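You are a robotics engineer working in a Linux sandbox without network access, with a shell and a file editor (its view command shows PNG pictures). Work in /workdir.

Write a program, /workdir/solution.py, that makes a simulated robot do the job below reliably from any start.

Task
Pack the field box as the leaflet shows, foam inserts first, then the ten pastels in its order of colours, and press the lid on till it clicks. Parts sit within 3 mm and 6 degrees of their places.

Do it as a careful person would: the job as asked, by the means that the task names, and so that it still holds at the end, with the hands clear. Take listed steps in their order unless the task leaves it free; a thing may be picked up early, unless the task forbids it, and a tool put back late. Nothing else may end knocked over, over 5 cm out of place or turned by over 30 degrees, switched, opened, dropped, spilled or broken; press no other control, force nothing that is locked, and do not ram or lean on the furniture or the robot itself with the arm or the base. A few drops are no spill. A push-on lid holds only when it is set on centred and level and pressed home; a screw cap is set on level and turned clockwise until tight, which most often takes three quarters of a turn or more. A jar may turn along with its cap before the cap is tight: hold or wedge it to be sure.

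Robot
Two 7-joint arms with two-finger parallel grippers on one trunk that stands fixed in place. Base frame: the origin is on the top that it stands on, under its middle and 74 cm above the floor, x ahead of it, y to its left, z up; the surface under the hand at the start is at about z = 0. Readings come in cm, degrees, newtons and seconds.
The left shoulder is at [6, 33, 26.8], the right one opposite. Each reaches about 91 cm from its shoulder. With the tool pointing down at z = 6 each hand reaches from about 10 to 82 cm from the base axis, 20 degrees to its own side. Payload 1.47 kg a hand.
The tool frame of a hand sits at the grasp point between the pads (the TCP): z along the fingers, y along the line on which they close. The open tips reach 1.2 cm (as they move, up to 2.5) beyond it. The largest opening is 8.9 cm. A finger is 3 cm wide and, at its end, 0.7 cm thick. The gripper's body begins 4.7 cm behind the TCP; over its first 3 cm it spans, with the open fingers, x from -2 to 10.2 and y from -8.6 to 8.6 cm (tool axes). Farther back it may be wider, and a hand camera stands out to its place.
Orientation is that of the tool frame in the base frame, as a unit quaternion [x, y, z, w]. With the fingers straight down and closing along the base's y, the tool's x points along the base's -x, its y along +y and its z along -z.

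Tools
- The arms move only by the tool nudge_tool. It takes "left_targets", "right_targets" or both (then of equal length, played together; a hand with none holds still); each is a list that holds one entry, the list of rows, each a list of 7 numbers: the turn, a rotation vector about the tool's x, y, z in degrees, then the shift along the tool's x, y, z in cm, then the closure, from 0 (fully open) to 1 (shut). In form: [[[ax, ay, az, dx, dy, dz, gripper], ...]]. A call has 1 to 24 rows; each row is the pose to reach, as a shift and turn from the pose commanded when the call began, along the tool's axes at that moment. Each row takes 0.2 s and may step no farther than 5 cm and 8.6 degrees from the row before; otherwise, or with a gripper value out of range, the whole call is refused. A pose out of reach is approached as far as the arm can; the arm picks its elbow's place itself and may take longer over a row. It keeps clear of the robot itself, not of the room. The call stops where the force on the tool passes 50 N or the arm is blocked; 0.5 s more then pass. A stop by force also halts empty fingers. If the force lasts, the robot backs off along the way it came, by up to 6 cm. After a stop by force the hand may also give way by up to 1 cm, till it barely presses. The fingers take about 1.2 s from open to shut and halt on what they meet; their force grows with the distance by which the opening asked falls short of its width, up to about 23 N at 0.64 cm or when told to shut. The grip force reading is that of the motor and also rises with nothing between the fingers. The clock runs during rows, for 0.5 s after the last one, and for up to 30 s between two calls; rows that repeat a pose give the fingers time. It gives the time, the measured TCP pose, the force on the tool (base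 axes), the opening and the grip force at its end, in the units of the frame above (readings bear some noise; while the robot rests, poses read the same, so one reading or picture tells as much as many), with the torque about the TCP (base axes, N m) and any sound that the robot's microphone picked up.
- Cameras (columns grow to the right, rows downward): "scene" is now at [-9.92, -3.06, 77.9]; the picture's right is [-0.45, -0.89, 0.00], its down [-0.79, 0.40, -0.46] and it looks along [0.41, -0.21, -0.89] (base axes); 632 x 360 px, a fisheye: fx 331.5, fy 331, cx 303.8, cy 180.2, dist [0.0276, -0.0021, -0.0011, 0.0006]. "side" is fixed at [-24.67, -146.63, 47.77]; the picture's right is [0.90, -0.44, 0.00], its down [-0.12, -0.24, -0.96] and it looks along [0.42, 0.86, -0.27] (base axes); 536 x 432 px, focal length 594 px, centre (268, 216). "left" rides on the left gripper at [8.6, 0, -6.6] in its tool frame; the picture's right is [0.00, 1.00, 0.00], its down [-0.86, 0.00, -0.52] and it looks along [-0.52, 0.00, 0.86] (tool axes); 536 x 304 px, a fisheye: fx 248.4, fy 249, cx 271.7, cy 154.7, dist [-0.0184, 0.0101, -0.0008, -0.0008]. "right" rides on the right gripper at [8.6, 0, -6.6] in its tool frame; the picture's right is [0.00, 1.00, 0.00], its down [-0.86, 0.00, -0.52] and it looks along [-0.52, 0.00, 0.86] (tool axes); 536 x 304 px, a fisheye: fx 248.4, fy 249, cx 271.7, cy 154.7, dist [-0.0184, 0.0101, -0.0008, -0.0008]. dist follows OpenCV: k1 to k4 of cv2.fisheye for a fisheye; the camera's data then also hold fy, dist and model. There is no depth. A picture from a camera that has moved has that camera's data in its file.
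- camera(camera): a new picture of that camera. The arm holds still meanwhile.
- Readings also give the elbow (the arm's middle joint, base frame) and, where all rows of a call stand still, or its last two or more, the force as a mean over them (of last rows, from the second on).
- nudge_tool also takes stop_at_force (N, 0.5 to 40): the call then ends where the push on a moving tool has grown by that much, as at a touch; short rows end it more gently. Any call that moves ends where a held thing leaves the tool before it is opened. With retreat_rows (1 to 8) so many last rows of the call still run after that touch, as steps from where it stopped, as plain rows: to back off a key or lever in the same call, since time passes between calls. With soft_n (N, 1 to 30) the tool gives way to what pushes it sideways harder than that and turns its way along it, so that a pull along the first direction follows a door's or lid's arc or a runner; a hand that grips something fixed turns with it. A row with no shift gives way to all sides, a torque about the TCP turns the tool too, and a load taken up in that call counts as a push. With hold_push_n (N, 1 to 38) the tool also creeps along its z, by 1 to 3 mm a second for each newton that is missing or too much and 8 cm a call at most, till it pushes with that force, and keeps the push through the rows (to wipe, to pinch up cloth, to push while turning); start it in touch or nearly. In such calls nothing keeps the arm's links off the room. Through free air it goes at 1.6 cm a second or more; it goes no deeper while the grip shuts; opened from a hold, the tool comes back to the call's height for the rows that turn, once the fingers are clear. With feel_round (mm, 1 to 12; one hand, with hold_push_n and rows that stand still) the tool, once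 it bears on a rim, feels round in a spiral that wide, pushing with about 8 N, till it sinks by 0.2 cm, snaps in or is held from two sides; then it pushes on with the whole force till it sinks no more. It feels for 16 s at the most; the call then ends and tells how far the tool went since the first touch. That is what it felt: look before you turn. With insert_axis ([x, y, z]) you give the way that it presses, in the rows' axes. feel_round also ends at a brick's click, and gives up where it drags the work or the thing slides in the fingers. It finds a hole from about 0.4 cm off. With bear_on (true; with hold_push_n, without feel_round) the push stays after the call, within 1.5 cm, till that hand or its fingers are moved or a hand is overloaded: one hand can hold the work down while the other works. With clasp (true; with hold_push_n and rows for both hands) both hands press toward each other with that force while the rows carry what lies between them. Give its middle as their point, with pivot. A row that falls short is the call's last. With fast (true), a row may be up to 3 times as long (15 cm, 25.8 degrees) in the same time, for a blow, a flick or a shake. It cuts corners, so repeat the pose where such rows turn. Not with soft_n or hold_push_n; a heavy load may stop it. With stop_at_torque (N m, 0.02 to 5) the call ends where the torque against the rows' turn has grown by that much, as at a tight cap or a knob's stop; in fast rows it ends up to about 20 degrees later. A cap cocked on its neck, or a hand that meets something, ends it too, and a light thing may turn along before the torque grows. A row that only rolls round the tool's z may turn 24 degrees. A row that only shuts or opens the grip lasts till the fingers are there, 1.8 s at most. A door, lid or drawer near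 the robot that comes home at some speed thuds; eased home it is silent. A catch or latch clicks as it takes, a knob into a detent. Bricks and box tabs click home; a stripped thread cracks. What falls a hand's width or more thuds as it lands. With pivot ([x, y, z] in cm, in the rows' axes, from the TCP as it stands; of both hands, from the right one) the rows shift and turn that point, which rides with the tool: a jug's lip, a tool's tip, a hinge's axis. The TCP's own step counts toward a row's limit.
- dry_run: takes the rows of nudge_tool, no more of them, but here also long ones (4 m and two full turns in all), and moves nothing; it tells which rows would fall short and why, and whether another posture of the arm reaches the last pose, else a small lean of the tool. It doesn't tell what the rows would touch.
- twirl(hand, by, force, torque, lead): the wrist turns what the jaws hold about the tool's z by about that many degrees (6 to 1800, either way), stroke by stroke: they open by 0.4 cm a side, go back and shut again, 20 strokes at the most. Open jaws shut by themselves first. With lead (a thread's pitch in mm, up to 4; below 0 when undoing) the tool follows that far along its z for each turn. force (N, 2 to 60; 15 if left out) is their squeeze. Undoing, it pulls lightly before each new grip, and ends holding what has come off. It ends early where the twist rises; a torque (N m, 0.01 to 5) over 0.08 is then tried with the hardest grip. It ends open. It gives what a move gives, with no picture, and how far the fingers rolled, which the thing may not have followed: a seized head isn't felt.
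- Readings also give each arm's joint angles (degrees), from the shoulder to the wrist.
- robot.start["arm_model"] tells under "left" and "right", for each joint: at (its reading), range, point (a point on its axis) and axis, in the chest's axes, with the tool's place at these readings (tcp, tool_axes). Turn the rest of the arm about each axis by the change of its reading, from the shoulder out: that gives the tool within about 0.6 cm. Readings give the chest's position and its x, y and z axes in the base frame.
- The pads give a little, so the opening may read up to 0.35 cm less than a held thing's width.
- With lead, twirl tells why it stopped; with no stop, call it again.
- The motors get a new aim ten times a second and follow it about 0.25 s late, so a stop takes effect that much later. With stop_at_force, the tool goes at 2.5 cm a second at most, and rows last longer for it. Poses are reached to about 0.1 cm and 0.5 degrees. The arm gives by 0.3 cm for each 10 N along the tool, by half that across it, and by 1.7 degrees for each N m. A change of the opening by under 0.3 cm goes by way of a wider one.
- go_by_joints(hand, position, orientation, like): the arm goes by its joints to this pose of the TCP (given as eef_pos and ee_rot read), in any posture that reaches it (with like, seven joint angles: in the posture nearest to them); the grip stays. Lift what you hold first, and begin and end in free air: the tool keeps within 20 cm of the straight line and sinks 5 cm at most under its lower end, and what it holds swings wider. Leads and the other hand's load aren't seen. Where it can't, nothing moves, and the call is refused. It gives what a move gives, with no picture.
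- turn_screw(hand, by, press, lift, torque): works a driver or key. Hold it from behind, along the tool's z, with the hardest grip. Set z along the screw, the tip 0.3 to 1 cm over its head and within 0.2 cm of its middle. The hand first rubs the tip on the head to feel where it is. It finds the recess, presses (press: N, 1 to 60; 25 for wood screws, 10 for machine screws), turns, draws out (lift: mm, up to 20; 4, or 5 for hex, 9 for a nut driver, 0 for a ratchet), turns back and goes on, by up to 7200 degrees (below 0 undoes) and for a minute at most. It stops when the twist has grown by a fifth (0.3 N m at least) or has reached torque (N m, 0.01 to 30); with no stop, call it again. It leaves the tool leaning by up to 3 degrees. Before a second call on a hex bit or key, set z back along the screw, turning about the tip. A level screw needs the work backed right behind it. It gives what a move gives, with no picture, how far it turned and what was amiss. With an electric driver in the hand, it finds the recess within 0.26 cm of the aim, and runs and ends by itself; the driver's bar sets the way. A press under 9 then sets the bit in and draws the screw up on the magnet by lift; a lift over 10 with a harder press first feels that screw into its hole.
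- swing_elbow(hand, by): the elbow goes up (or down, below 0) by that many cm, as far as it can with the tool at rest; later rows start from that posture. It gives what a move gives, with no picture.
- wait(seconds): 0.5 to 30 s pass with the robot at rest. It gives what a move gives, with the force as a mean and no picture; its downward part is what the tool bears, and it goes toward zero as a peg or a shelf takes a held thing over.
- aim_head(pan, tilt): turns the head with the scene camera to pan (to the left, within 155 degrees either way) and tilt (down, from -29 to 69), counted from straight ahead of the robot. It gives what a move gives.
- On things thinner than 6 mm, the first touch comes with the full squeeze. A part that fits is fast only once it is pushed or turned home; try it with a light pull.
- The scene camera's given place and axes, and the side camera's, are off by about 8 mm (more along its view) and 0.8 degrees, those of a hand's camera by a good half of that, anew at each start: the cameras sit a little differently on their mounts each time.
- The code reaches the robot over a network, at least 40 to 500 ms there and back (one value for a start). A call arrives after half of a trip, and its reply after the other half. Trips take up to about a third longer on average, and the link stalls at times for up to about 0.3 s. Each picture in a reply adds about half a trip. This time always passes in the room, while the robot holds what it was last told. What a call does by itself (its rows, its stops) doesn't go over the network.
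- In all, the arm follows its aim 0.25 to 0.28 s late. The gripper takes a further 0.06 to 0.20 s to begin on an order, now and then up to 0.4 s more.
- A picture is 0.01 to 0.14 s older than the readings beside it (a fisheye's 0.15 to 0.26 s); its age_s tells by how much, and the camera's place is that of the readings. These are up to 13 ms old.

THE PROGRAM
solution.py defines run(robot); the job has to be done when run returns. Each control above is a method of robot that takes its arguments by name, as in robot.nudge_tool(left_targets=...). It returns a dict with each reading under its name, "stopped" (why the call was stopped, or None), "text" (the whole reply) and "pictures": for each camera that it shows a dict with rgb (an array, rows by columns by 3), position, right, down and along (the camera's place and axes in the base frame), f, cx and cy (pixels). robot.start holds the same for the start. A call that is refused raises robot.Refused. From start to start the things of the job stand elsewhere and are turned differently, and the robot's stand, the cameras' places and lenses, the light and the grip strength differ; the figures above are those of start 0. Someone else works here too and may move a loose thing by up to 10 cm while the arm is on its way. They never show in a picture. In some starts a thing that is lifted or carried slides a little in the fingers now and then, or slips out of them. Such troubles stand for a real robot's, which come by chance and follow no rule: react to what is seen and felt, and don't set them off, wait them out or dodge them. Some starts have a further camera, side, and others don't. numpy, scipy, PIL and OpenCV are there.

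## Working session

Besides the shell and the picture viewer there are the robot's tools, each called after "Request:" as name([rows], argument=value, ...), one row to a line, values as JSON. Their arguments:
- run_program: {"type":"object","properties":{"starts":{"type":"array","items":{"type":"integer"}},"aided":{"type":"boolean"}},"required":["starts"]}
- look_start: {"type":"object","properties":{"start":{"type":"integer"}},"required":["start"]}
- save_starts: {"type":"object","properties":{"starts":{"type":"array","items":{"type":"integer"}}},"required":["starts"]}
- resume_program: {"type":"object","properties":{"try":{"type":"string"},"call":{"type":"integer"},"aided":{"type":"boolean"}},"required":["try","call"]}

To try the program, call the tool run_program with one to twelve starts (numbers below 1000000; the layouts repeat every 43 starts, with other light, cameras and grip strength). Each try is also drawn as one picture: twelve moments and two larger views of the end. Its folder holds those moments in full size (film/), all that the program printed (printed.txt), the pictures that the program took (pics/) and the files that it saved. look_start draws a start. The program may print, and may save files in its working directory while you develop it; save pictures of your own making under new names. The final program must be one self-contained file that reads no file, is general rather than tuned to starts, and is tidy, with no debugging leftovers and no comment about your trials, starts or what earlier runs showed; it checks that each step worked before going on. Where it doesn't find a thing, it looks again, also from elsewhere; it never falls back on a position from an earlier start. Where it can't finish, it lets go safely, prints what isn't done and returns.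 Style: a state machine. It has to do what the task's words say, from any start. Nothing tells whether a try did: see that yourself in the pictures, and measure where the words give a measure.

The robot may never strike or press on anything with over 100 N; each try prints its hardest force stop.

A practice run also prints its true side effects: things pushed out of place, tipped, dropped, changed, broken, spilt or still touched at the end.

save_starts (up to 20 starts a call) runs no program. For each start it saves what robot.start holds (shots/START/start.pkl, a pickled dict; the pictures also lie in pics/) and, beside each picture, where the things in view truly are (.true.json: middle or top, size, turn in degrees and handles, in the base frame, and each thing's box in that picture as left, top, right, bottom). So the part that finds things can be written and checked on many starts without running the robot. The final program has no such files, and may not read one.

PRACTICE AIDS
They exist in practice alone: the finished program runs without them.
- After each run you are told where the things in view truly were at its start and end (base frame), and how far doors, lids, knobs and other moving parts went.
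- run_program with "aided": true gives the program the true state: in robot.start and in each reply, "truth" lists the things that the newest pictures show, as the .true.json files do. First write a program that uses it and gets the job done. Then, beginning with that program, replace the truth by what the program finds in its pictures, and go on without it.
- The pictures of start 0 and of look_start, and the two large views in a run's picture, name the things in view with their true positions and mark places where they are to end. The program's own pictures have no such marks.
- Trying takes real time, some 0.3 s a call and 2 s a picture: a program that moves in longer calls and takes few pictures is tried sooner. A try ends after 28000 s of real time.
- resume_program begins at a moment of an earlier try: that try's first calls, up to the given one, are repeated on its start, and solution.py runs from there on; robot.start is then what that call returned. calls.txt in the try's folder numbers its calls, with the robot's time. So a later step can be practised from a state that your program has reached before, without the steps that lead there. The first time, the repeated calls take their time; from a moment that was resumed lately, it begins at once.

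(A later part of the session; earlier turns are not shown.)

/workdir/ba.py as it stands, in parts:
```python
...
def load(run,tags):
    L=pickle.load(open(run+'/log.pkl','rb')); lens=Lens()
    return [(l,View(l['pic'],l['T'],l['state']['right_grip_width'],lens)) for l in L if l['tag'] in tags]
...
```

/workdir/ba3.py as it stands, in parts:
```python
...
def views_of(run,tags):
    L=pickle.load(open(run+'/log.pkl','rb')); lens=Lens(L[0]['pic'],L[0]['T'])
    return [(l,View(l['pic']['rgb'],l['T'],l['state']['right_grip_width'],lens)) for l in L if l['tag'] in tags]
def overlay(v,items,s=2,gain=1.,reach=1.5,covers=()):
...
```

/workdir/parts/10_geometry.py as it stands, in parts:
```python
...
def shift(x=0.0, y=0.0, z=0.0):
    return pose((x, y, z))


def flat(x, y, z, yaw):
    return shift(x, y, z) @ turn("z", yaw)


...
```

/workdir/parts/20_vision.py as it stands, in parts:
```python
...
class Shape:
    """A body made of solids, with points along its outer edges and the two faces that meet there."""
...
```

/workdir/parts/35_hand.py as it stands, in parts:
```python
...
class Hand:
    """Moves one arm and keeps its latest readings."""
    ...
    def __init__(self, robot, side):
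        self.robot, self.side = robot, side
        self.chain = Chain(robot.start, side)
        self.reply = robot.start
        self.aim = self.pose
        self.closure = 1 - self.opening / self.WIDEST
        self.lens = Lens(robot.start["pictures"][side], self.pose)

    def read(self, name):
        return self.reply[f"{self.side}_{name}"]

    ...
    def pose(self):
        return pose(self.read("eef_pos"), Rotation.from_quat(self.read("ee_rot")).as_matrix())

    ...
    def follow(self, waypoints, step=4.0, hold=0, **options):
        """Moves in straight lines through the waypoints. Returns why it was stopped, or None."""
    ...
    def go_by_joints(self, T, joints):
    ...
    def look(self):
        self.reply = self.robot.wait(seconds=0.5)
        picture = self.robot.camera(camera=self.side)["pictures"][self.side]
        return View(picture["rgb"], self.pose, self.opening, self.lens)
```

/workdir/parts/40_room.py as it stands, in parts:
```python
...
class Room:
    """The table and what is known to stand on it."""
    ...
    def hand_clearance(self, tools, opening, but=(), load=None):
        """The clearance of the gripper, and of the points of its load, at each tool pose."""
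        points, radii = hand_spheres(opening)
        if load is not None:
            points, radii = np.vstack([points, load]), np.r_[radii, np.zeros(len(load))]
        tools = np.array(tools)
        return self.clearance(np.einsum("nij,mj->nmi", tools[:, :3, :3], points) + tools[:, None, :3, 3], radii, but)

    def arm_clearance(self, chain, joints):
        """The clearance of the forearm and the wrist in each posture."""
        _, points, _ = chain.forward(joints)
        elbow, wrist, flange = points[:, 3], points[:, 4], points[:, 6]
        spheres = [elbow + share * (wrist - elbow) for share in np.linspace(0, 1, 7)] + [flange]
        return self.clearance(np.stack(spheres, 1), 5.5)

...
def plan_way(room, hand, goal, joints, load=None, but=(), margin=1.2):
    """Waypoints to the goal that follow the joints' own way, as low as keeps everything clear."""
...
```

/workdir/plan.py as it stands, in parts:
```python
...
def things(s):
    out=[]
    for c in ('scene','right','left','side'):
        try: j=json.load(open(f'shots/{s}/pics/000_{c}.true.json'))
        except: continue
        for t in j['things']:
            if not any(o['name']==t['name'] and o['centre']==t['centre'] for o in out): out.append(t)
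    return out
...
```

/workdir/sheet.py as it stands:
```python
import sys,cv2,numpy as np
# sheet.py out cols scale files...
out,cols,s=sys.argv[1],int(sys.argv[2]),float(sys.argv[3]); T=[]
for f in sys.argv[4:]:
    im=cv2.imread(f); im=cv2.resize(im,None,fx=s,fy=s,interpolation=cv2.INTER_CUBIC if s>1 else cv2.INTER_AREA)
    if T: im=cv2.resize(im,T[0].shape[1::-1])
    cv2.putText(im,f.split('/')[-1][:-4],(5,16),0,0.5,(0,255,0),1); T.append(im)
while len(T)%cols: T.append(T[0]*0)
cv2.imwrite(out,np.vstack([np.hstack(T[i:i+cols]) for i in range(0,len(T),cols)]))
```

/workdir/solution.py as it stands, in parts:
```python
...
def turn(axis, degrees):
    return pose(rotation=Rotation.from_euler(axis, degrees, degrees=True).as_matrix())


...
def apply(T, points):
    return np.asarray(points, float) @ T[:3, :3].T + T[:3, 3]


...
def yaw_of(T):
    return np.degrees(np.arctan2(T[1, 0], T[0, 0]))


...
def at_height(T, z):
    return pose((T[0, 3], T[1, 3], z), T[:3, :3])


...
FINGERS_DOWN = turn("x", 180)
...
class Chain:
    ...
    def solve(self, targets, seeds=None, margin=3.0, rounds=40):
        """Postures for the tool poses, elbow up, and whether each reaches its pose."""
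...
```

```bash
cd /workdir && cat ba3.py plan.py ex2.py explore_common.py && ls runs runs/006_start5 runs/006_start5/pics | head -80 && cat start0/pics/000_scene.true.json 2>/dev/null | head -50; ls start0/pics shots/0/pics
```

```text
# loads the parts as a library
import pickle,time,glob
for f in sorted(glob.glob('/workdir/parts/[0-4]*.py')): exec(compile(open(f).read(),f,'exec'))
np.set_printoptions(precision=2,suppress=True,linewidth=170)
def views_of(run,tags):
    L=pickle.load(open(run+'/log.pkl','rb')); lens=Lens(L[0]['pic'],L[0]['T'])
    return [(l,View(l['pic']['rgb'],l['T'],l['state']['right_grip_width'],lens)) for l in L if l['tag'] in tags]
def overlay(v,items,s=2,gain=1.,reach=1.5,covers=()):
    im=cv2.resize(np.clip(v.rgb[...,::-1]*gain,0,255).astype(np.uint8),None,fx=s,fy=s,interpolation=cv2.INTER_CUBIC)
    for shape,T in items:
        eye=apply(inverse(T),v.eye); vis=~hidden_by(shape.solids,eye,shape.points+0.01*(shape.upper+shape.lower))
        for p in v.project(apply(T,shape.points[vis])): cv2.circle(im,tuple(((p+.5)*s-.5).round().astype(int).tolist()),1,(255,0,255),-1)
        P,n,uv,_=find_edges(v,shape,T,reach,covers)
        if len(P):
            r=((v.project(apply(T,P))-uv)*n).sum(1)
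            for p,e in zip(uv,r): cv2.circle(im,tuple(((p+.5)*s-.5).round().astype(int).tolist()),1,(0,255,0) if abs(e)<.8 else (0,0,255),-1)
    return im
import json,pickle,cv2,numpy as np
COL=dict(green=(0,160,0),teal=(160,160,0),blue=(200,50,0),purple=(160,0,120),white=(255,255,255),pink=(200,160,255),red=(0,0,220),orange=(0,130,255),yellow=(0,230,230),brown=(20,60,110))
def things(s):
    out=[]
    for c in ('scene','right','left','side'):
        try: j=json.load(open(f'shots/{s}/pics/000_{c}.true.json'))
        except: continue
        for t in j['things']:
            if not any(o['name']==t['name'] and o['centre']==t['centre'] for o in out): out.append(t)
    return out
if __name__=='__main__':
  tiles=[]
  S=3.2
  for s in range(44):
    im=np.full((300,400,3),(170,200,215),np.uint8)
    P=lambda x,y:(int((38-y)*S),int((85-x)*S))
    T=things(s)
    order=lambda t:0 if 'board' in t['name'] else 2 if 'pastel' in t['name'] else 1
    for t in sorted(T,key=order):
        a=np.radians(t['yaw']);u=np.array([np.cos(a),np.sin(a)]);v=np.array([-u[1],u[0]])
        c=np.array(t['centre'][:2]);q=[c+i*u*t['size'][0]/2+j*v*t['size'][1]/2 for i,j in((1,1),(1,-1),(-1,-1),(-1,1))]
        n=t['name']
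        col=COL.get(n.split()[0],{'foam':(30,30,30),'acrylic':(220,200,150),'field':(80,160,220),'packing':(140,140,140),'leaflet':(240,240,240)}.get(n.split()[0]))
        cv2.fillPoly(im,[np.array([P(*p) for p in q])],col)
        if t['tilt']>1: cv2.putText(im,str(t['tilt']),P(*c),0,0.4,(255,0,255),1)
    for p in((6,33),(6,-33),(0,0)): cv2.circle(im,P(*p),20,(0,0,0),1)
    cv2.putText(im,f'{s} n={len(T)}',(5,20),0,0.6,(0,0,0),2)
    cv2.rectangle(im,(0,0),(399,299),(0,0,0))
    tiles.append(im)
  for k in range(3):
    tt=tiles[k*16:k*16+16]; tt+= [tiles[0]*0]*(16-len(tt))
    cv2.imwrite(f'v/plan{k}.png',np.vstack([np.hstack(tt[i*4:i*4+4]) for i in range(4)]))
def run(robot):
    np.set_printoptions(precision=2,suppress=True,linewidth=170)
    x=X(robot)
    x.go(flat(20,62,35,100)@FINGERS_DOWN,'left')
    for P in[(46,-22,0),(40,-37,150)]:
        C=flat(P[0],P[1],9,P[2])@FINGERS_DOWN
        x.go(C)
        def rel(v,n=1,tag='',**kw):
            nonlocal C
            v=np.array(v,float)
            rows=[[*map(float,v[3:]*k/n),*map(float,v[:3]*k/n),0.5] for k in range(1,n+1)]
            r=x.up(robot.nudge_tool(right_targets=[rows],**kw)); C=C@twist(v)
            print(tag,r['time_s'],v[:3],untwist(inverse(C)@x.T()),r['right_joint angles'])
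        for i in range(3): rel([0]*6,1,'zero')
        for i in range(3):
            r=x.up(robot.wait(seconds=0.7)); print('wait',untwist(inverse(C)@x.T()),r['right_joint angles'])
        for i in range(2):
            for k in range(3): rel([0,0,.4,0,0,0],3,'down',stop_at_force=4)
            rel([0,0,-1.2,0,0,0],1,'up')
        for k in range(4): rel([.04,0,0,0,0,0],1,'x')
        for k in range(4): rel([0,.04,0,0,0,0],1,'y')
import pickle
class X:
    def __init__(s,robot):
        s.r=robot; s.state=dict(robot.start); s.chain={h:Chain(robot.start,h) for h in('left','right')}; s.log=[]; s.grip={'left':0,'right':0}
    def up(s,r): s.state.update(r); return r
    def T(s,h='right'): return pose(s.state[h+'_eef_pos'],Rotation.from_quat(s.state[h+'_ee_rot']).as_matrix())
    def go(s,T,h='right'):
        q,ok=s.chain[h].solve(T)
        if not ok[0]: print('no ik',T[:3,3]); return None
        try:
            r=s.up(s.r.go_by_joints(hand=h,position=T[:3,3].tolist(),orientation=Rotation.from_matrix(T[:3,:3]).as_quat().tolist(),like=q[0].tolist()))
            print('GO',r['time_s'],np.round(untwist(inverse(T)@s.T(h)),2),np.round(np.array(r[h+'_joint angles'])-q[0]),r['stopped']); return r
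        except s.r.Refused as e: print('REFUSED',T[:3,3],q,e)
    def move(s,T,grip=None,h='right',step=3,hold=0,**kw):
        if grip is not None: s.grip[h]=grip
        v=untwist(inverse(s.T(h))@T); n=int(max(1,np.ceil(np.linalg.norm(v[:3])/step),np.ceil(np.linalg.norm(v[3:])/8)))
        rows=[[*map(float,v[3:]*k/n),*map(float,v[:3]*k/n),s.grip[h]] for k in range(1,n+1)]
        r=s.up(s.r.nudge_tool(**{h+'_targets':[rows+[rows[-1]]*hold]},**kw))
        print('MOVE',r['time_s'],np.round(untwist(inverse(T)@s.T(h)),2),r[h+'_eef_pos'],r[h+'_force'],r[h+'_grip_width'],r[h+'_grip_force'],r['stopped'],r.get('sound',''))
        return r
    def pic(s,tag,h='right'):
        w=s.up(s.r.wait(seconds=0.5)); r=s.r.camera(camera=h)
        s.log.append(dict(tag=tag,pic=r['pictures'][h],T=s.T(h),truth=r.get('truth'),state={k:v for k,v in w.items() if k not in('text','truth','pictures')}))
    def look(s,c,yaw,dist,pitch,tag):
        R=turn('z',yaw)@FINGERS_DOWN@turn('y',pitch)
        p=np.array(c)-apply(R,[-0.517,0,0.856])*dist-apply(R,[8.6,0,-6.6])
        if s.go(pose(p,R[:3,:3])): s.pic(tag)
    def save(s): pickle.dump(s.log,open('log.pkl','wb'))
def find(truth,name): return [t for t in truth if name in t['name']]
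runs:
002_start1
005_start0
006_start5
006_start9
007_start0

runs/006_start5:
calls.txt
film
film.png
lens.pkl
log.pkl
pics
printed.txt
solution.py

runs/006_start5/pics:
000_left.json
000_left.png
000_right.json
000_right.png
000_scene.json
000_scene.png
000_side.json
000_side.png
005_right.json
005_right.png
008_right.json
008_right.png
012_right.json
012_right.png
016_right.json
016_right.png
020_right.json
020_right.png
024_right.json
024_right.png
028_right.json
028_right.png
032_right.json
032_right.png
036_right.json
036_right.png
039_right.json
039_right.png
043_right.json
043_right.png
047_right.json
047_right.png
050_right.json
050_right.png
054_right.json
054_right.png
058_right.json
058_right.png
061_right.json
061_right.png
065_right.json
065_right.png
069_right.json
069_right.png
073_right.json
073_right.png
076_right.json
076_right.png
080_right.json
080_right.png
084_right.json
084_right.png
087_right.json
087_right.png
091_right.json
091_right.png
095_right.json
095_right.png
099_right.json
099_right.png
102_right.json
102_right.png
shots/0/pics:
000_left.json
000_left.png
000_left.true.json
000_right.json
000_right.png
000_right.true.json
000_scene.json
000_scene.png
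000_scene.true.json
000_side.json
000_side.png
000_side.true.json

start0/pics:
000_left.json
000_left.png
000_right.json
000_right.png
000_scene.json
000_scene.png
000_side.json
000_side.png
```

View /workdir/start0/pics/000_scene.png

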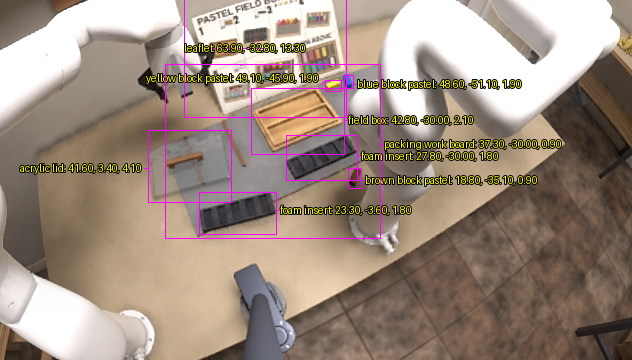

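```bash
cd /workdir && cat > t1.py <<'E'
exec(open('ba3.py').read())
from plan import things
for run,s in(('runs/006_start5',5),('runs/006_start9',9)):
    V=views_of(run,('over',))
    print(len(V),[np.round(v.eye) for l,v in V])
    T=things(s)
    b=[t for t in T if 'board' in t['name']][0]; print(b)
    board=flat(b['centre'][0],b['centre'][1],0,b['yaw']+90)
    ims=[]
    for l,v in V:
        ims.append(overlay(v,[(BOARD,board),(Shape(Room.RAILS,.5),board),(Shape(Room.HEAD_POST,1),pose()),(Shape(Room.ARM_BASE,1),shift(6,-33))],1.5))
    cv2.imwrite(f'v/o{s}.png',np.vstack(ims))
E
python3 t1.py && python3 sheet.py v/o.png 2 1 v/o5.png v/o9.png; cat shots/0/pics/000_scene.true.json | head -c 1800
```

```text
1 [array([ 45., -25.,  55.])]
{'name': 'packing work board', 'centre': [37.3, -15.0, 0.9], 'size': [76.0, 30.0, 1.8], 'yaw': -90.0, 'tilt': 0, 'foot_top_z': [0.0, 1.8], 'box': [210, 126, 472, 222]}
1 [array([ 45., -25.,  55.])]
{'name': 'packing work board', 'centre': [37.3, -30.0, 0.9], 'size': [76.0, 30.0, 1.8], 'yaw': -90.0, 'tilt': 0, 'foot_top_z': [0.0, 1.8], 'box': [184, 136, 399, 304]}
{"time_s": 0.0, "things": [{"name": "foam insert", "centre": [23.3, -3.6, 1.8], "size": [18.6, 5.6, 1.6], "yaw": -101.0, "tilt": 0, "foot_top_z": [1.0, 2.6], "box": [199, 192, 276, 234]}, {"name": "foam insert", "centre": [27.8, -30.0, 1.8], "size": [18.6, 5.6, 1.6], "yaw": -90.0, "tilt": 0, "foot_top_z": [1.0, 2.6], "box": [286, 135, 357, 180]}, {"name": "green block pastel", "centre": [19.4, -51.4, 0.9], "size": [1.8, 4.6, 1.8], "yaw": -177.0, "tilt": 0, "foot_top_z": [0.0, 1.8]}, {"name": "teal block pastel", "centre": [31.9, -70.5, 0.9], "size": [1.8, 4.6, 1.8], "yaw": -144.0, "tilt": 0, "foot_top_z": [0.0, 1.8]}, {"name": "blue block pastel", "centre": [48.6, -51.1, 1.9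], "size": [1.8, 4.6, 1.8], "yaw": -108.0, "tilt": 0, "foot_top_z": [1.0, 2.8], "box": [344, 75, 353, 88]}, {"name": "purple block pastel", "centre": [21.7, -64.4, 1.7], "size": [1.8, 4.6, 1.8], "yaw": -86.0, "tilt": 23, "foot_top_z": [0.0, 3.5]}, {"name": "white block pastel", "centre": [49.1, -65.6, 1.9], "size": [1.8, 4.6, 1.8], "yaw": 37.0, "tilt": 0, "foot_top_z": [1.0, 2.8]}, {"name": "pink block pastel", "centre": [28.7, -43.6, 1.9], "size": [1.8, 4.6, 1.8], "yaw": 152.0, "tilt": 0, "foot_top_z": [1.0, 2.8]}, {"name": "red block pastel", "centre": [44.9, -72.5, 0.9], "size": [1.8, 4.6, 1.8], "yaw": 100.0, "tilt": 0, "foot_top_z": [0.0, 1.8]}, {"name": "orange block pastel", "centre": [38.2, -59.1, 1.9], "size": [1.8, 4.6, 1.8], "yaw": 5.0, "tilt": 0, "foot_top_z": [1.0, 2.8]}, {"name": "yellow block pastel", "centre": [49.1, -45.9, 1.9], "size": [1.8, 4.6, 1.8], "yaw": -175.0, "tilt": 0, "foot_top_z": [1.0, 2.8], "box": [325, 80, 341, 91]}, {"name": "brown block pastel", "centre": [18.8, -35.1, 0.9], "size": [1.8, 4.6, 1.8], "yaw": -143.0, "tilt": 0, "foot_top_z": [0.0, 1.8], "box": [348, 168,
```

View /workdir/v/o.png

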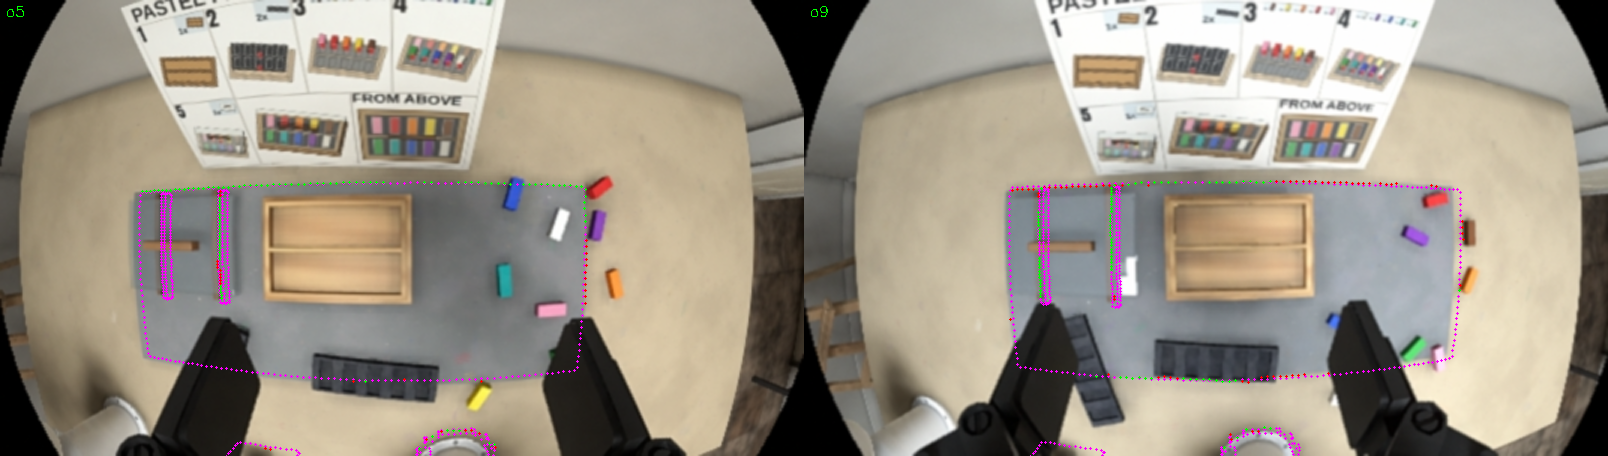

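```bash
cd /workdir && cut -c1-150 runs/007_start0/printed.txt | sed -n 1,26p; python3 - <<'E'
import pickle
s=pickle.load(open('shots/0/start.pkl','rb'))
print(s.keys()); print(s['arm_model']['right'])
E
```

```text
GO 4.2 [ 0.03 -0.   -0.01 -0.15 -0.18  0.02] [-1.  0.  1. -0.  1.  0. -1.] None
GO 7.0 [ 0.02  0.01  0.    0.   -0.    0.23] [-2.  0.  2. -0. -0. -0.  0.] None
zero 8.6 [0. 0. 0.] [-0.03  0.01  0.   -0.11 -0.11 -0.  ] [13.2, 2.7, 2.2, 139.1, -0.3, 38.3, 15.7]
zero 9.4 [0. 0. 0.] [-0.03  0.01  0.   -0.11 -0.11 -0.  ] [13.2, 2.7, 2.2, 139.1, -0.3, 38.3, 15.7]
zero 10.2 [0. 0. 0.] [-0.03  0.01  0.   -0.11 -0.11 -0.  ] [13.2, 2.7, 2.2, 139.1, -0.3, 38.3, 15.7]
wait [-0.03  0.01  0.   -0.11 -0.11 -0.  ] [13.2, 2.7, 2.2, 139.1, -0.3, 38.3, 15.7]
wait [-0.03  0.01  0.   -0.11 -0.11 -0.  ] [13.2, 2.7, 2.2, 139.1, -0.3, 38.3, 15.7]
wait [-0.03  0.01  0.   -0.11 -0.11 -0.  ] [13.2, 2.7, 2.2, 139.1, -0.3, 38.3, 15.7]
down 15.4 [0.  0.  0.4] [-0.06  0.11  0.05 -0.11 -0.11 -0.  ] [13.1, 3.2, 2.2, 139.4, -0.4, 37.5, 15.6]
down 16.6 [0.  0.  0.4] [ 0.01  0.   -0.01 -0.11 -0.11 -0.  ] [13.2, 3.9, 2.2, 139.3, -0.4, 36.9, 15.7]
down 18.0 [0.  0.  0.4] [ 0.13  0.05 -0.03 -0.11 -0.11 -0.  ] [13.1, 4.5, 2.2, 139.3, -0.5, 36.3, 15.7]
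up 18.8 [ 0.   0.  -1.2] [ 0.03  0.02 -0.05 -0.11  0.    0.  ] [13.1, 2.7, 2.2, 139.0, -0.3, 38.4, 15.6]
down 19.9 [0.  0.  0.4] [ 0.11 -0.01 -0.05 -0.11 -0.11 -0.  ] [13.1, 3.4, 2.2, 139.0, -0.4, 37.7, 15.7]
down 21.1 [0.  0.  0.4] [ 0.06  0.13 -0.08 -0.11 -0.11 -0.  ] [13.0, 3.8, 2.2, 139.3, -0.4, 37.0, 15.6]
down 22.4 [0.  0.  0.4] [ 0.02 -0.01 -0.01 -0.11 -0.11 -0.  ] [13.2, 4.5, 2.3, 139.4, -0.5, 36.2, 15.8]
up 23.1 [ 0.   0.  -1.2] [-0.04 -0.07 -0.06 -0.11  0.    0.  ] [13.2, 2.7, 2.3, 139.1, -0.3, 38.3, 15.8]
x 23.9 [0.04 0.   0.  ] [ 0.03 -0.03 -0.04 -0.11 -0.11 -0.  ] [13.1, 2.9, 2.3, 138.8, -0.3, 38.4, 15.7]
x 24.7 [0.04 0.   0.  ] [-0.05  0.06 -0.03 -0.11 -0.11 -0.  ] [13.1, 2.7, 2.2, 139.0, -0.3, 38.4, 15.6]
x 25.5 [0.04 0.   0.  ] [-0.09  0.05 -0.04 -0.11 -0.11 -0.  ] [13.1, 2.7, 2.3, 139.0, -0.3, 38.4, 15.6]
x 26.4 [0.04 0.   0.  ] [ 0.04  0.03 -0.01 -0.11 -0.11 -0.  ] [13.1, 3.0, 2.2, 138.6, -0.3, 38.4, 15.6]
y 27.1 [0.   0.04 0.  ] [-0.02  0.08 -0.03 -0.11 -0.11 -0.  ] [13.0, 2.9, 2.2, 138.8, -0.3, 38.4, 15.5]
y 27.9 [0.   0.04 0.  ] [-0.02  0.04 -0.03 -0.11 -0.11 -0.  ] [13.0, 2.9, 2.2, 138.8, -0.3, 38.4, 15.5]
y 28.7 [0.   0.04 0.  ] [-0.02  0.   -0.03 -0.11 -0.11 -0.  ] [13.0, 2.9, 2.2, 138.8, -0.3, 38.4, 15.5]
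y 29.5 [0.   0.04 0.  ] [-0.02 -0.04 -0.03 -0.11 -0.11 -0.  ] [13.0, 2.9, 2.2, 138.8, -0.3, 38.4, 15.5]
GO 33.9 [ 0.02 -0.03 -0.02 -0.03 -0.11  0.02] [ 2. -0. -2.  0. -1. -0.  1.] None
zero 34.7 [0. 0. 0.] [-0.   -0.02 -0.02 -0.03 -0.11  0.13] [-4.6, -10.3, -2.2, 153.7, -0.7, 36.5, -156.1]
dict_keys(['stopped', 'text', 'time_s', 'left_eef_pos', 'left_ee_rot', 'left_force', 'left_moment', 'left_grip_width', 'left_grip_force', 'left_joint angles', 'left_elbow', 'right_eef_pos', 'right_ee_rot', 'right_force', 'right_moment', 'right_grip_width', 'right_grip_force', 'right_joint angles', 'right_elbow', 'chest position', 'chest axes', 'head pan, tilt', 'pictures', 'arm_model'])
{'at': [-87.3, -15.29, -1.32, 119.26, -0.36, 76.02, 91.51], 'range': [[-175.0, 175.0], [-116.0, 118.0], [-175.0, 175.0], [-3.0, 181.0], [-175.0, 175.0], [-95.0, 178.0], [-175.0, 175.0]], 'point': [[6.0, -33.0, 0.0], [6.0, -33.0, 0.0], [5.64, -25.28, 28.27], [5.75, -30.35, 29.65], [6.63, -65.44, 28.9], [6.63, -65.44, 28.9], [6.83, -73.04, 19.2]], 'axis': [[0.0, 0.0, 1.0], [0.9989, 0.047, 0.0], [-0.0124, 0.2634, 0.9646], [0.9997, 0.0248, 0.0061], [0.0255, -0.9701, -0.2415], [0.9997, 0.0263, 0.0], [0.0, 0.0, -1.0]], 'slides': [False, False, False, False, False, False, False], 'tcp': [6.83, -73.04, 4.22], 'tool_axes': [[-1.0, 0.0, 0.0], [0.0, 1.0, 0.0], [0.0, 0.0, -1.0]]}
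```

```bash
cd /workdir && cat > parts/45_moves.py <<'E'


class Pilot:
    """Takes the working hand through the room to where it is wanted."""

    HIGH = 38.0

    def __init__(self, hand, room):
        self.hand, self.room = hand, room

    def feasible(self, tools, opening, margin, but=(), load=None):
        """The posture for each tool pose, and whether it is in reach and clear by the margin."""
        joints, good = self.hand.chain.solve(tools)
        good &= self.room.hand_clearance(tools, opening, but, load) >= margin
        return joints, good & (self.room.arm_clearance(self.hand.chain, joints) > 0.5)

    def travel(self, goal, load=None, but=()):
        """Moves to the goal through free air and tells whether it got there."""
        hand = self.hand
        joints, reached = hand.chain.solve(goal)
        if not reached[0]:
            return False
        for _ in range(2):
            way = plan_way(self.room, hand, goal, joints[0], load, but)
            if way and not hand.follow(way):
                return True
            if hand.lost_load or not self.change_posture(goal):
                break
        return False

    def change_posture(self, goal):
        """Rises well above everything and goes by the joints to a plain posture on the goal's side."""
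        hand = self.hand
        outward = hand.aim[:2, 3] - hand.chain.shoulder[:2]
        outward *= np.clip(38 / np.linalg.norm(outward), 0.85, 1.5) - 1
        lifted = at_height(hand.aim, max(hand.aim[2, 3], 14))
        hand.follow([lifted, at_height(shift(*outward) @ lifted, max(lifted[2, 3], self.HIGH - 8))])
        outward = goal[:2, 3] - hand.chain.shoulder[:2]
        above = flat(*(hand.chain.shoulder[:2] + 35 * outward / np.linalg.norm(outward)), self.HIGH,
                     yaw_of(goal)) @ FINGERS_DOWN
        joints, reached = hand.chain.solve(above)
        return hand.pose[2, 3] > 20 and reached[0] and hand.go_by_joints(above, joints[0])

    def look_at(self, point, distance, yaw, pitch=31.0):
        """A picture of the point from that distance, with the hand as near that yaw and pitch as can be."""
        turns = sorted(itertools.product((0, 30, -30, 60, -60, 90, -90, 135, -135), (0, 15, -15, 30, -30, -45, -60)),
                       key=lambda t: abs(t[0]) / 2 + abs(t[1]))
        tools = []
        for more_yaw, more_pitch in turns:
            tool = turn("z", yaw + more_yaw) @ FINGERS_DOWN @ turn("y", pitch + more_pitch)
            camera = tool @ self.hand.lens.mount
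            tools.append(shift(*(point - distance * camera[:3, 2] - camera[:3, 3])) @ tool)
        _, good = self.feasible(tools, self.hand.WIDEST, 2.5)
        for index in np.flatnonzero(good)[:3]:
            if self.travel(tools[index]):
                return self.hand.look()
        return None
E
python3 - <<'E'
import re
p='/workdir/parts/35_hand.py'
s=open(p).read()
s=s.replace("""        self.closure = 1 - self.opening / self.WIDEST
        self.lens""","""        self.closure = 1 - self.opening / self.WIDEST
        self.lost_load = False
        self.lens""")
open(p,'w').write(s)
E
cat > dev_common.py <<'E'


# ---- development harness ----
import pickle, traceback, time as _time
np.set_printoptions(precision=2, suppress=True, linewidth=170)
LOG = []
TRUTH = []
class Spy:
    def __init__(s, robot): s.r = robot; s.start = robot.start; s.Refused = robot.Refused; s.t = 0; s.n = 0; s.lines = []
    def __getattr__(s, name):
        def call(**kw):
            s.n += 1
            try: r = getattr(s.r, name)(**kw)
            except s.r.Refused as e:
                s.lines.append(f'{s.n} {name} REFUSED {e}'); raise
            if r.get('truth') is not None and name == 'camera': TRUTH[:] = r['truth']
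            s.t = r.get('time_s', s.t)
            o = {k: v for k, v in kw.items() if 'targets' not in k and k not in ('position', 'orientation', 'like', 'hand')}
            extra = {k: v for k, v in r.items() if not k.startswith(('left_', 'right_', 'chest', 'head')) and k not in ('text', 'truth', 'pictures', 'time_s', 'taken') and v is not None}
            if name not in ('camera', 'wait'):
                s.lines.append(f"{s.n} {s.t} {name[:5]} {o or ''} p{r.get('right_eef_pos')} f{r.get('right_force')} w{r.get('right_grip_width')} {extra or ''}")
            return r
        return call
SPY = [None]
def say(*a):
    SPY[0].lines.append('# ' + ' '.join(str(x) for x in a))
_look = Hand.look
TAG = ['']
def _spy_look(self):
    v = _look(self)
    LOG.append(dict(n=SPY[0].n, tag=TAG[0], tool=v.tool, opening=v.opening, error=v.lens.error.copy(), truth=list(TRUTH)))
    SPY[0].lines.append(f'{SPY[0].n} look #{len(LOG) - 1} {TAG[0]}')
    return v
Hand.look = _spy_look
def harness(robot, body):
    SPY[0] = Spy(robot)
    try: body(SPY[0])
    except Exception:
        SPY[0].lines.append(traceback.format_exc()); print('CRASH', traceback.format_exc()[-600:])
    pic = {k: v for k, v in robot.start['pictures']['right'].items() if k != 'rgb'}
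    tool = pose(robot.start['right_eef_pos'], Rotation.from_quat(robot.start['right_ee_rot']).as_matrix())
    pickle.dump(dict(log=LOG, pic=pic, tool=tool), open('log.pkl', 'wb'))
    open('trace.txt', 'w').write('\n'.join(SPY[0].lines) + '\n')
def true_pose(t, z=None):
    return flat(t['centre'][0], t['centre'][1], t['centre'][2] if z is None else z, t['yaw'] + 90)
E
cat > ex3.py <<'E'
def body(robot):
    hand, other = Hand(robot, 'right'), Hand(robot, 'left')
    room = Room([hand.chain.shoulder, other.chain.shoulder]); pilot = Pilot(hand, room)
    other.follow([at_height(other.aim, 38)])
    park = flat(20, 62, 38, 100) @ FINGERS_DOWN
    other.go_by_joints(park, other.chain.solve(park)[0][0])
    hand.follow([at_height(hand.aim, 38)])
    TAG[0] = 'over'
    v = pilot.look_at(np.array([42, -22, 0.]), 55, 0)
    room.box = true_pose([t for t in TRUTH if 'field box' in t['name']][0], 0)
    room.board = room.box @ shift(-5.5)
    l = [t for t in TRUTH if 'leaflet' in t['name']][0]
    room.leaflet = true_pose(l, 0) @ shift(-9.65) @ turn('y', 30)
    yaw = yaw_of(room.box)
    TAG[0] = 'cal'; views = []
    for a, d, p in ((0, 30, 20), (90, 25, 20), (0, 19, 0), (-90, 25, 20), (-150, 22, 0)):
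        views.append(pilot.look_at(apply(room.box, [0, 0, 3]), d, yaw + a, p))
    room.box, m = fit([BOX], [v for v in views if v], room.box, [2, 2, .03, .05, .05, 4], COARSE + FINE, calibrate=True)
    say('cal', m, hand.lens.error)
    TAG[0] = 'survey'
    for x, y in ((-2, -32), (-20, -28), (-20, 0), (-8, 22)):
        pilot.look_at(apply(room.box, [x, y, 0]), 40, yaw)
    print(round(m, 2), robot.t, len(LOG))
def run(robot): harness(robot, body)
E
cat parts/*.py dev_common.py ex3.py > solution.py; python3 -c "import solution"
```

```text
(no output)
```

Request:
run_program(starts=[10,14], aided=true)

```text
start 10: the program ran to its end; ended at 74 s after 35 calls; force stops 1, the hardest at 50 N; side effects: none; picture: runs/008_start10/film.png
truly, at the start (base frame, cm): foam insert middle [15.8, -0.5, 1.6], turned -76.0 degrees; foam insert middle [24.0, -26.3, 1.8], turned 96.0 degrees; green block pastel middle [37.7, -48.6, 1.9], turned 159.0 degrees; teal block pastel middle [21.1, -68.6, 0.9], turned 168.0 degrees; blue block pastel middle [14.6, -21.4, 0.9], turned -56.0 degrees; purple block pastel middle [19.2, -45.6, 1.9], turned 120.0 degrees; white block pastel middle [32.5, -55.7, 1.9], turned 28.0 degrees; pink block pastel middle [14.1, -39.1, 0.9], turned 159.0 degrees; red block pastel middle [39.3, -59.4, 1.9], turned 135.0 degrees; orange block pastel middle [38.6, -68.2, 0.9], turned 134.0 degrees; yellow block pastel middle [44.1, -45.7, 1.9], turned -150.0 degrees; brown block pastel middle [31.1, -65.0, 0.9], turned 102.0 degrees; acrylic lid middle [33.5, 6.3, 4.1], turned -178.0 degrees; leaflet middle [59.3, -23.5, 13.3], turned -88.0 degrees; field box middle [37.8, -25.0, 2.1], turned -90.0 degrees; packing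 work board middle [32.3, -25.0, 0.9], turned -90.0 degrees
truly, at the end (base frame, cm): foam insert middle [15.8, -0.5, 1.6], turned -76.0 degrees; foam insert middle [24.0, -26.3, 1.8], turned 96.0 degrees; green block pastel middle [37.7, -48.6, 1.9], turned 159.0 degrees; teal block pastel middle [21.1, -68.6, 0.9], turned 168.0 degrees; blue block pastel middle [14.6, -21.4, 0.9], turned -56.0 degrees; purple block pastel middle [19.2, -45.6, 1.9], turned 120.0 degrees; white block pastel middle [32.5, -55.7, 1.9], turned 28.0 degrees; pink block pastel middle [14.1, -39.1, 0.9], turned 159.0 degrees; red block pastel middle [39.3, -59.4, 1.9], turned 135.0 degrees; orange block pastel middle [38.6, -68.2, 0.9], turned 134.0 degrees; yellow block pastel middle [44.1, -45.7, 1.9], turned -150.0 degrees; brown block pastel middle [31.1, -65.0, 0.9], turned 102.0 degrees; acrylic lid middle [33.5, 6.3, 4.1], turned -178.0 degrees; packing work board middle [32.3, -25.0, 0.9], turned -90.0 degrees; field box middle [37.8, -25.0, 2.1], turned -90.0 degrees; leaflet middle [59.3, -23.5, 13.3], turned -88.0 degrees
0.56 73.2 10

start 14: the program ran to its end; ended at 14 s after 7 calls; force stops 1, the hardest at 52 N; side effects: none; picture: runs/008_start14/film.png
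truly, at the start (base frame, cm): foam insert middle [24.1, -15.1, 1.8], turned -39.0 degrees; foam insert middle [37.9, -39.5, 1.5], turned 54.0 degrees; green block pastel middle [61.3, -38.7, 1.9], turned 166.0 degrees; teal block pastel middle [43.6, -46.5, 0.9], turned -148.0 degrees; blue block pastel middle [74.5, -34.2, 1.9], turned -163.0 degrees; purple block pastel middle [62.9, -48.9, 1.9], turned -118.0 degrees; white block pastel middle [77.9, -55.5, 0.9], turned 140.0 degrees; pink block pastel middle [90.4, -48.2, 0.9], turned 48.0 degrees; red block pastel middle [85.7, -36.0, 0.9], turned 57.0 degrees; orange block pastel middle [33.5, -32.9, 1.5], turned 124.0 degrees; yellow block pastel middle [70.2, -65.4, 0.9], turned -70.0 degrees; brown block pastel middle [55.0, -47.4, 1.9], turned -125.0 degrees; acrylic lid middle [37.3, -4.4, 4.5], turned -45.0 degrees; field box middle [55.0, -22.8, 2.1], turned -45.0 degrees; packing work board middle [51.1, -26.7, 0.9], turned -45.0 degrees; leaflet middle [72.2, -9.2, 13.3], turned -45.0 degrees
truly, at the end (base frame, cm): foam insert middle [24.1, -15.1, 1.8], turned -39.0 degrees; foam insert middle [37.9, -39.5, 1.5], turned 54.0 degrees; green block pastel middle [61.3, -38.7, 1.9], turned 166.0 degrees; teal block pastel middle [43.6, -46.5, 0.9], turned -148.0 degrees; blue block pastel middle [74.5, -34.2, 1.9], turned -163.0 degrees; purple block pastel middle [62.9, -48.9, 1.9], turned -118.0 degrees; white block pastel middle [77.9, -55.5, 0.9], turned 140.0 degrees; pink block pastel middle [90.4, -48.2, 0.9], turned 48.0 degrees; red block pastel middle [85.7, -36.0, 0.9], turned 57.0 degrees; orange block pastel middle [33.5, -32.9, 1.5], turned 124.0 degrees; yellow block pastel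 middle [70.2, -65.4, 0.9], turned -70.0 degrees; brown block pastel middle [55.0, -47.4, 1.9], turned -125.0 degrees; acrylic lid middle [37.3, -4.4, 4.5], turned -45.0 degrees
CRASH Traceback (most recent call last):
  File "solution.py", line 747, in harness
    try: body(SPY[0])
         ~~~~^^^^^^^^
  File "solution.py", line 765, in body
    room.box = true_pose([t for t in TRUTH if 'field box' in t['name']][0], 0)
                         ~~~~~~~~~~~~~~~~~~~~~~~~~~~~~~~~~~~~~~~~~~~~~~^^^
IndexError: list index out of range
```

```bash
cd /workdir && cut -c1-330 runs/008_start14/trace.txt | head -12; cut -c1-260 runs/008_start10/trace.txt | head -40; python3 - <<'E'
import pickle
for s in range(43):
    d=pickle.load(open(f'shots/{s}/start.pkl','rb'))
    if s in(0,1,2,10,14,20): print(s,d['left_eef_pos'],d['left_ee_rot'],d['right_eef_pos'],d['right_ee_rot'],d['right_joint angles'])
E
```

```text
1 1.1 nudge  p[39.39, -50.53, 28.54] f[0.6, -0.4, -1.1] w8.87 {"left joints allow a turn about the tool's z of": [40.0, -300.0]}
2 3.3 go_by  p[39.41, -50.52, 28.52] f[-0.2, -0.1, 0.8] w8.87 {'stopped': 'stopped (left hand): the force on the tool passed its limit at 52 N (the readings are from after the stop); the commanded pose is now the measured one', 'stops so far': '1, the hardest at 52 N', 'stopped (left hand)': 'the force on the tool passed its lim
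3 4.7 nudge  p[39.62, -50.68, 38.11] f[-0.6, 0.6, -0.5] w8.87 {"right joints allow a turn about the tool's z of": [90.0, -330.0], 'stops so far': '1, the hardest at 52 N'}
4 10.4 nudge  p[40.27, -28.33, 43.15] f[0.3, 0.5, 1.2] w8.87 {"right joints allow a turn about the tool's z of": [180.0, -280.0], 'stops so far': '1, the hardest at 52 N'}
5 12.6 nudge  p[38.29, -22.26, 44.91] f[0.6, -0.9, 0.5] w8.87 {"right joints allow a turn about the tool's z of": [210.0, -240.0], 'stops so far': '1, the hardest at 52 N'}
7 look #0 over
Traceback (most recent call last):
  File "solution.py", line 747, in harness
    try: body(SPY[0])
         ~~~~^^^^^^^^
  File "solution.py", line 765, in body
    room.box = true_pose([t for t in TRUTH if 'field box' in t['name']][0], 0)
1 1.1 nudge  p[6.88, -73.02, 25.76] f[0.5, 0.5, -0.5] w8.87 {"left joints allow a turn about the tool's z of": [40.0, -320.0]}
2 3.4 go_by  p[6.92, -72.99, 25.76] f[0.2, -0.7, 0.3] w8.87 {'stopped': 'stopped (left hand): the force on the tool passed its limit at 50 N (the readings are from after the stop); the commanded pose is now the measured one', 'stops so far': '1, the hardest at
3 4.9 nudge  p[6.94, -72.96, 37.85] f[0.2, 0.8, 0.4] w8.87 {"right joints allow a turn about the tool's z of": [90.0, -270.0], 'stops so far': '1, the hardest at 50 N'}
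4 10.9 nudge  p[41.16, -36.52, 43.2] f[0.5, -0.8, 0.0] w8.87 {"right joints allow a turn about the tool's z of": [200.0, -260.0], 'stops so far': '1, the hardest at 50 N'}
5 13.2 nudge  p[38.16, -22.17, 44.84] f[0.1, -0.1, -0.1] w8.87 {"right joints allow a turn about the tool's z of": [170.0, -240.0], 'stops so far': '1, the hardest at 50 N'}
7 look #0 over
8 17.6 nudge  p[37.69, -25.31, 23.27] f[0.5, 0.1, -0.9] w8.87 {"right joints allow a turn about the tool's z of": [200.0, -240.0], 'stops so far': '1, the hardest at 50 N'}
10 look #1 cal
11 23.9 nudge  p[37.96, -26.03, 18.36] f[0.6, 0.1, -1.1] w8.87 {"right joints allow a turn about the tool's z of": [310.0, -140.0], 'stops so far': '1, the hardest at 50 N'}
13 look #2 cal
14 30.5 nudge  p[38.95, -25.16, 12.61] f[-0.7, -0.2, 0.1] w8.87 {"right joints allow a turn about the tool's z of": [210.0, -190.0], 'stops so far': '1, the hardest at 50 N'}
16 look #3 cal
17 37.5 nudge  p[37.59, -23.92, 18.4] f[-0.8, 0.0, -0.5] w8.87 {"right joints allow a turn about the tool's z of": [100.0, -300.0], 'stops so far': '1, the hardest at 50 N'}
19 look #4 cal
20 42.6 nudge  p[35.27, -26.19, 15.19] f[0.0, 0.4, 0.4] w8.87 {"right joints allow a turn about the tool's z of": [50.0, -360.0], 'stops so far': '1, the hardest at 50 N'}
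22 look #5 cal
# cal 0.5596508244422891 [ 0.31 -0.   -0.26  0.35  0.47 -0.02 -0.   -0.77  0.58]
23 51.2 nudge  p[37.4, -47.2, 25.21] f[1.2, -0.4, 0.8] w8.87 {"right joints allow a turn about the tool's z of": [210.0, -250.0], 'stops so far': '1, the hardest at 50 N'}
24 54.4 nudge  p[31.79, -57.27, 29.98] f[-0.1, 0.2, 0.3] w8.87 {"right joints allow a turn about the tool's z of": [260.0, -180.0], 'stops so far': '1, the hardest at 50 N'}
26 look #6 survey
27 60.1 nudge  p[13.98, -53.18, 29.81] f[-0.8, -1.0, -0.7] w8.87 {"right joints allow a turn about the tool's z of": [320.0, -160.0], 'stops so far': '1, the hardest at 50 N'}
29 look #7 survey
30 66.0 nudge  p[21.84, -25.23, 29.77] f[-0.5, 0.5, -0.3] w8.87 {"right joints allow a turn about the tool's z of": [60.0, -320.0], 'stops so far': '1, the hardest at 50 N'}
32 look #8 survey
33 72.0 nudge  p[25.98, -3.32, 29.89] f[0.3, -0.7, 0.3] w8.87 {"right joints allow a turn about the tool's z of": [90.0, -260.0], 'stops so far': '1, the hardest at 50 N'}
35 look #9 survey
0 [46.14, -3.55, 24.83] [0.0, 1.0, 0.0, 0.0] [6.83, -73.02, 31.03] [0.0, 1.0, 0.0, 0.0] [-87.3, -15.3, -1.3, 119.3, -0.4, 76.0, 91.5]
1 [46.29, -1.02, 29.4] [0.0, 1.0, 0.0, 0.0] [9.01, -72.93, 32.48] [0.0, 1.0, 0.0, 0.0] [-83.1, -15.3, -2.2, 116.9, -0.6, 78.4, 94.8]
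2 [38.73, -5.72, 28.27] [-0.001, 1.0, 0.0, 0.0] [7.19, -73.03, 35.77] [0.0, 1.0, 0.0, 0.0] [-78.9, -15.0, -8.0, 111.1, -2.1, 83.8, 93.6]
10 [49.98, -2.7, 30.25] [0.0, 1.0, 0.0, 0.0] [6.87, -73.03, 25.77] [0.0, 1.0, 0.0, 0.0] [-86.8, -14.3, -1.9, 126.9, -0.5, 67.4, 91.6]
14 [38.85, -4.74, 31.02] [0.0, 1.0, 0.0, 0.0] [39.39, -50.54, 28.54] [0.0, 1.0, 0.0, 0.0] [-63.0, -23.1, 29.9, 126.9, 11.8, 73.7, 141.6]
20 [38.86, -4.9, 31.23] [0.0, 1.0, 0.0, 0.0] [38.78, -51.0, 29.79] [0.0, 1.0, 0.0, 0.0] [-63.2, -23.7, 28.7, 125.5, 11.5, 75.8, 140.5]
```

View /workdir/runs/008_start14/film.png

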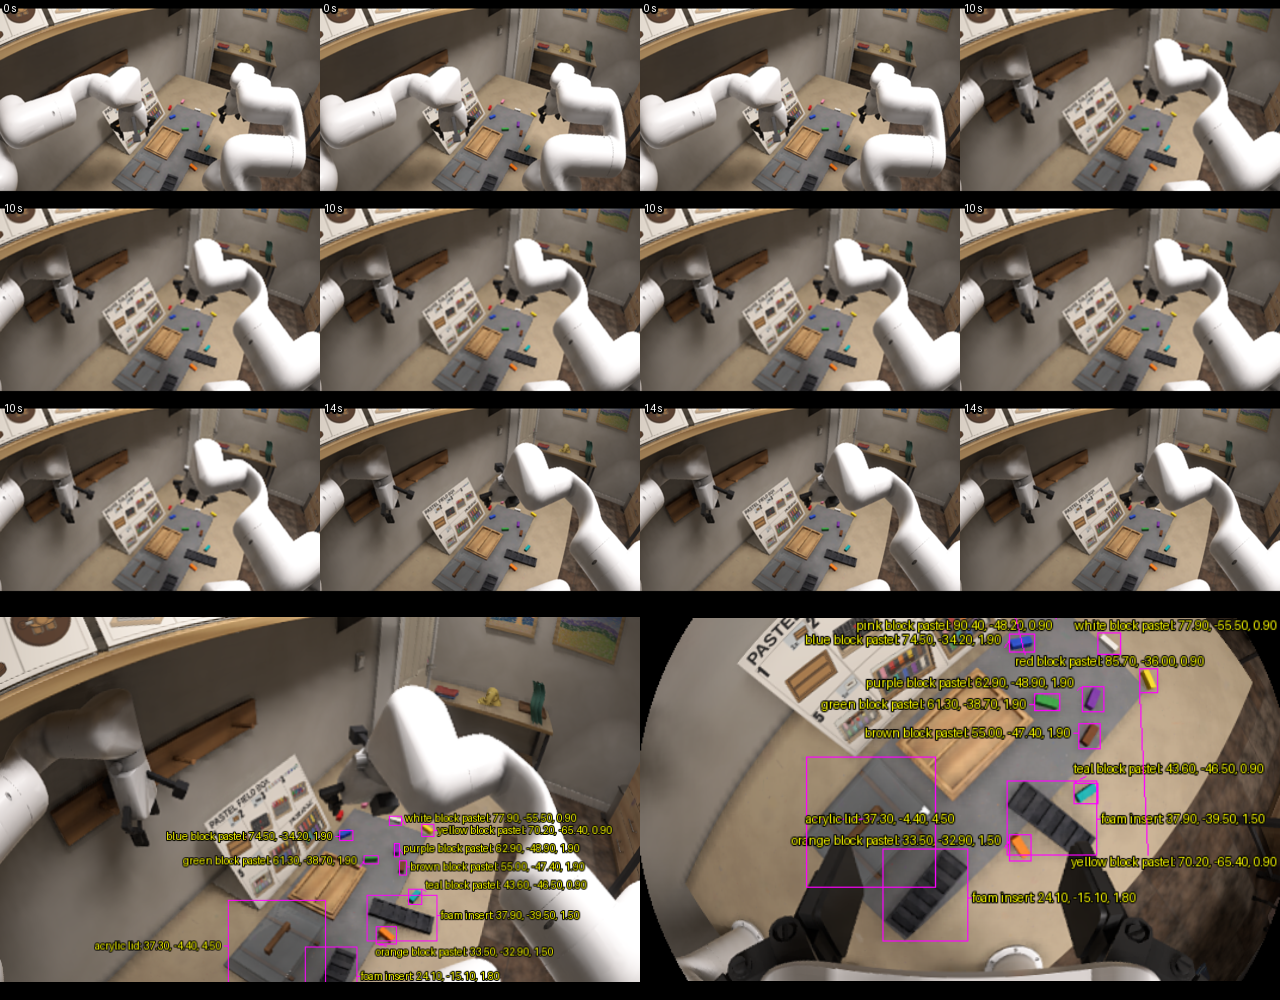

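```bash
cd /workdir && sed -n 2p runs/008_start14/trace.txt | cut -c200-900; head -c 1500 runs/008_start14/calls.txt; ls runs/008_start14/film runs/008_start10/film | head -20; python3 - <<'E'
import cv2,numpy as np,os
ims=[]
for s in (0,5,9,10,14,20,27,39,2,3,41,30):
    p=f'shots/{s}/pics/000_side.png'
    a=cv2.resize(cv2.imread(f'shots/{s}/pics/000_scene.png'),(421,240))
    cv2.putText(a,str(s),(5,20),0,.7,(0,255,0),2); ims.append(a)
cv2.imwrite('v/m.png',np.vstack([np.hstack(ims[i:i+3]) for i in range(0,12,3)]))
print([s for s in range(43) if os.path.exists(f'shots/{s}/pics/000_side.png')])
E
```

```text
se is now the measured one', 'stops so far': '1, the hardest at 52 N', 'stopped (left hand)': 'the force on the tool passed its limit at 52 N (the readings are from after the stop); the commanded pose is now the measured one'}
1 1.1 s nudge_tool
2 3.3 s go_by_joints
3 4.7 s nudge_tool
4 10.4 s nudge_tool
5 12.6 s nudge_tool
6 13.7 s wait
7 13.8 s camera
runs/008_start10/film:
00_0s.png
01_11s.png
02_18s.png
03_24s.png
04_31s.png
05_38s.png
06_44s.png
07_51s.png
08_60s.png
09_66s.png
10_72s.png
11_74s.png

runs/008_start14/film:
00_0s.png
01_0s.png
02_0s.png
03_10s.png
04_10s.png
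[0, 1, 2, 3, 4, 5, 6, 7, 8, 9, 10, 11, 12, 13, 14, 15, 16, 17, 18, 19, 20, 21, 22, 23, 24, 25, 26, 27, 28, 29, 30, 31, 32, 33, 34, 35, 36, 37, 38, 39, 40, 41, 42]
```

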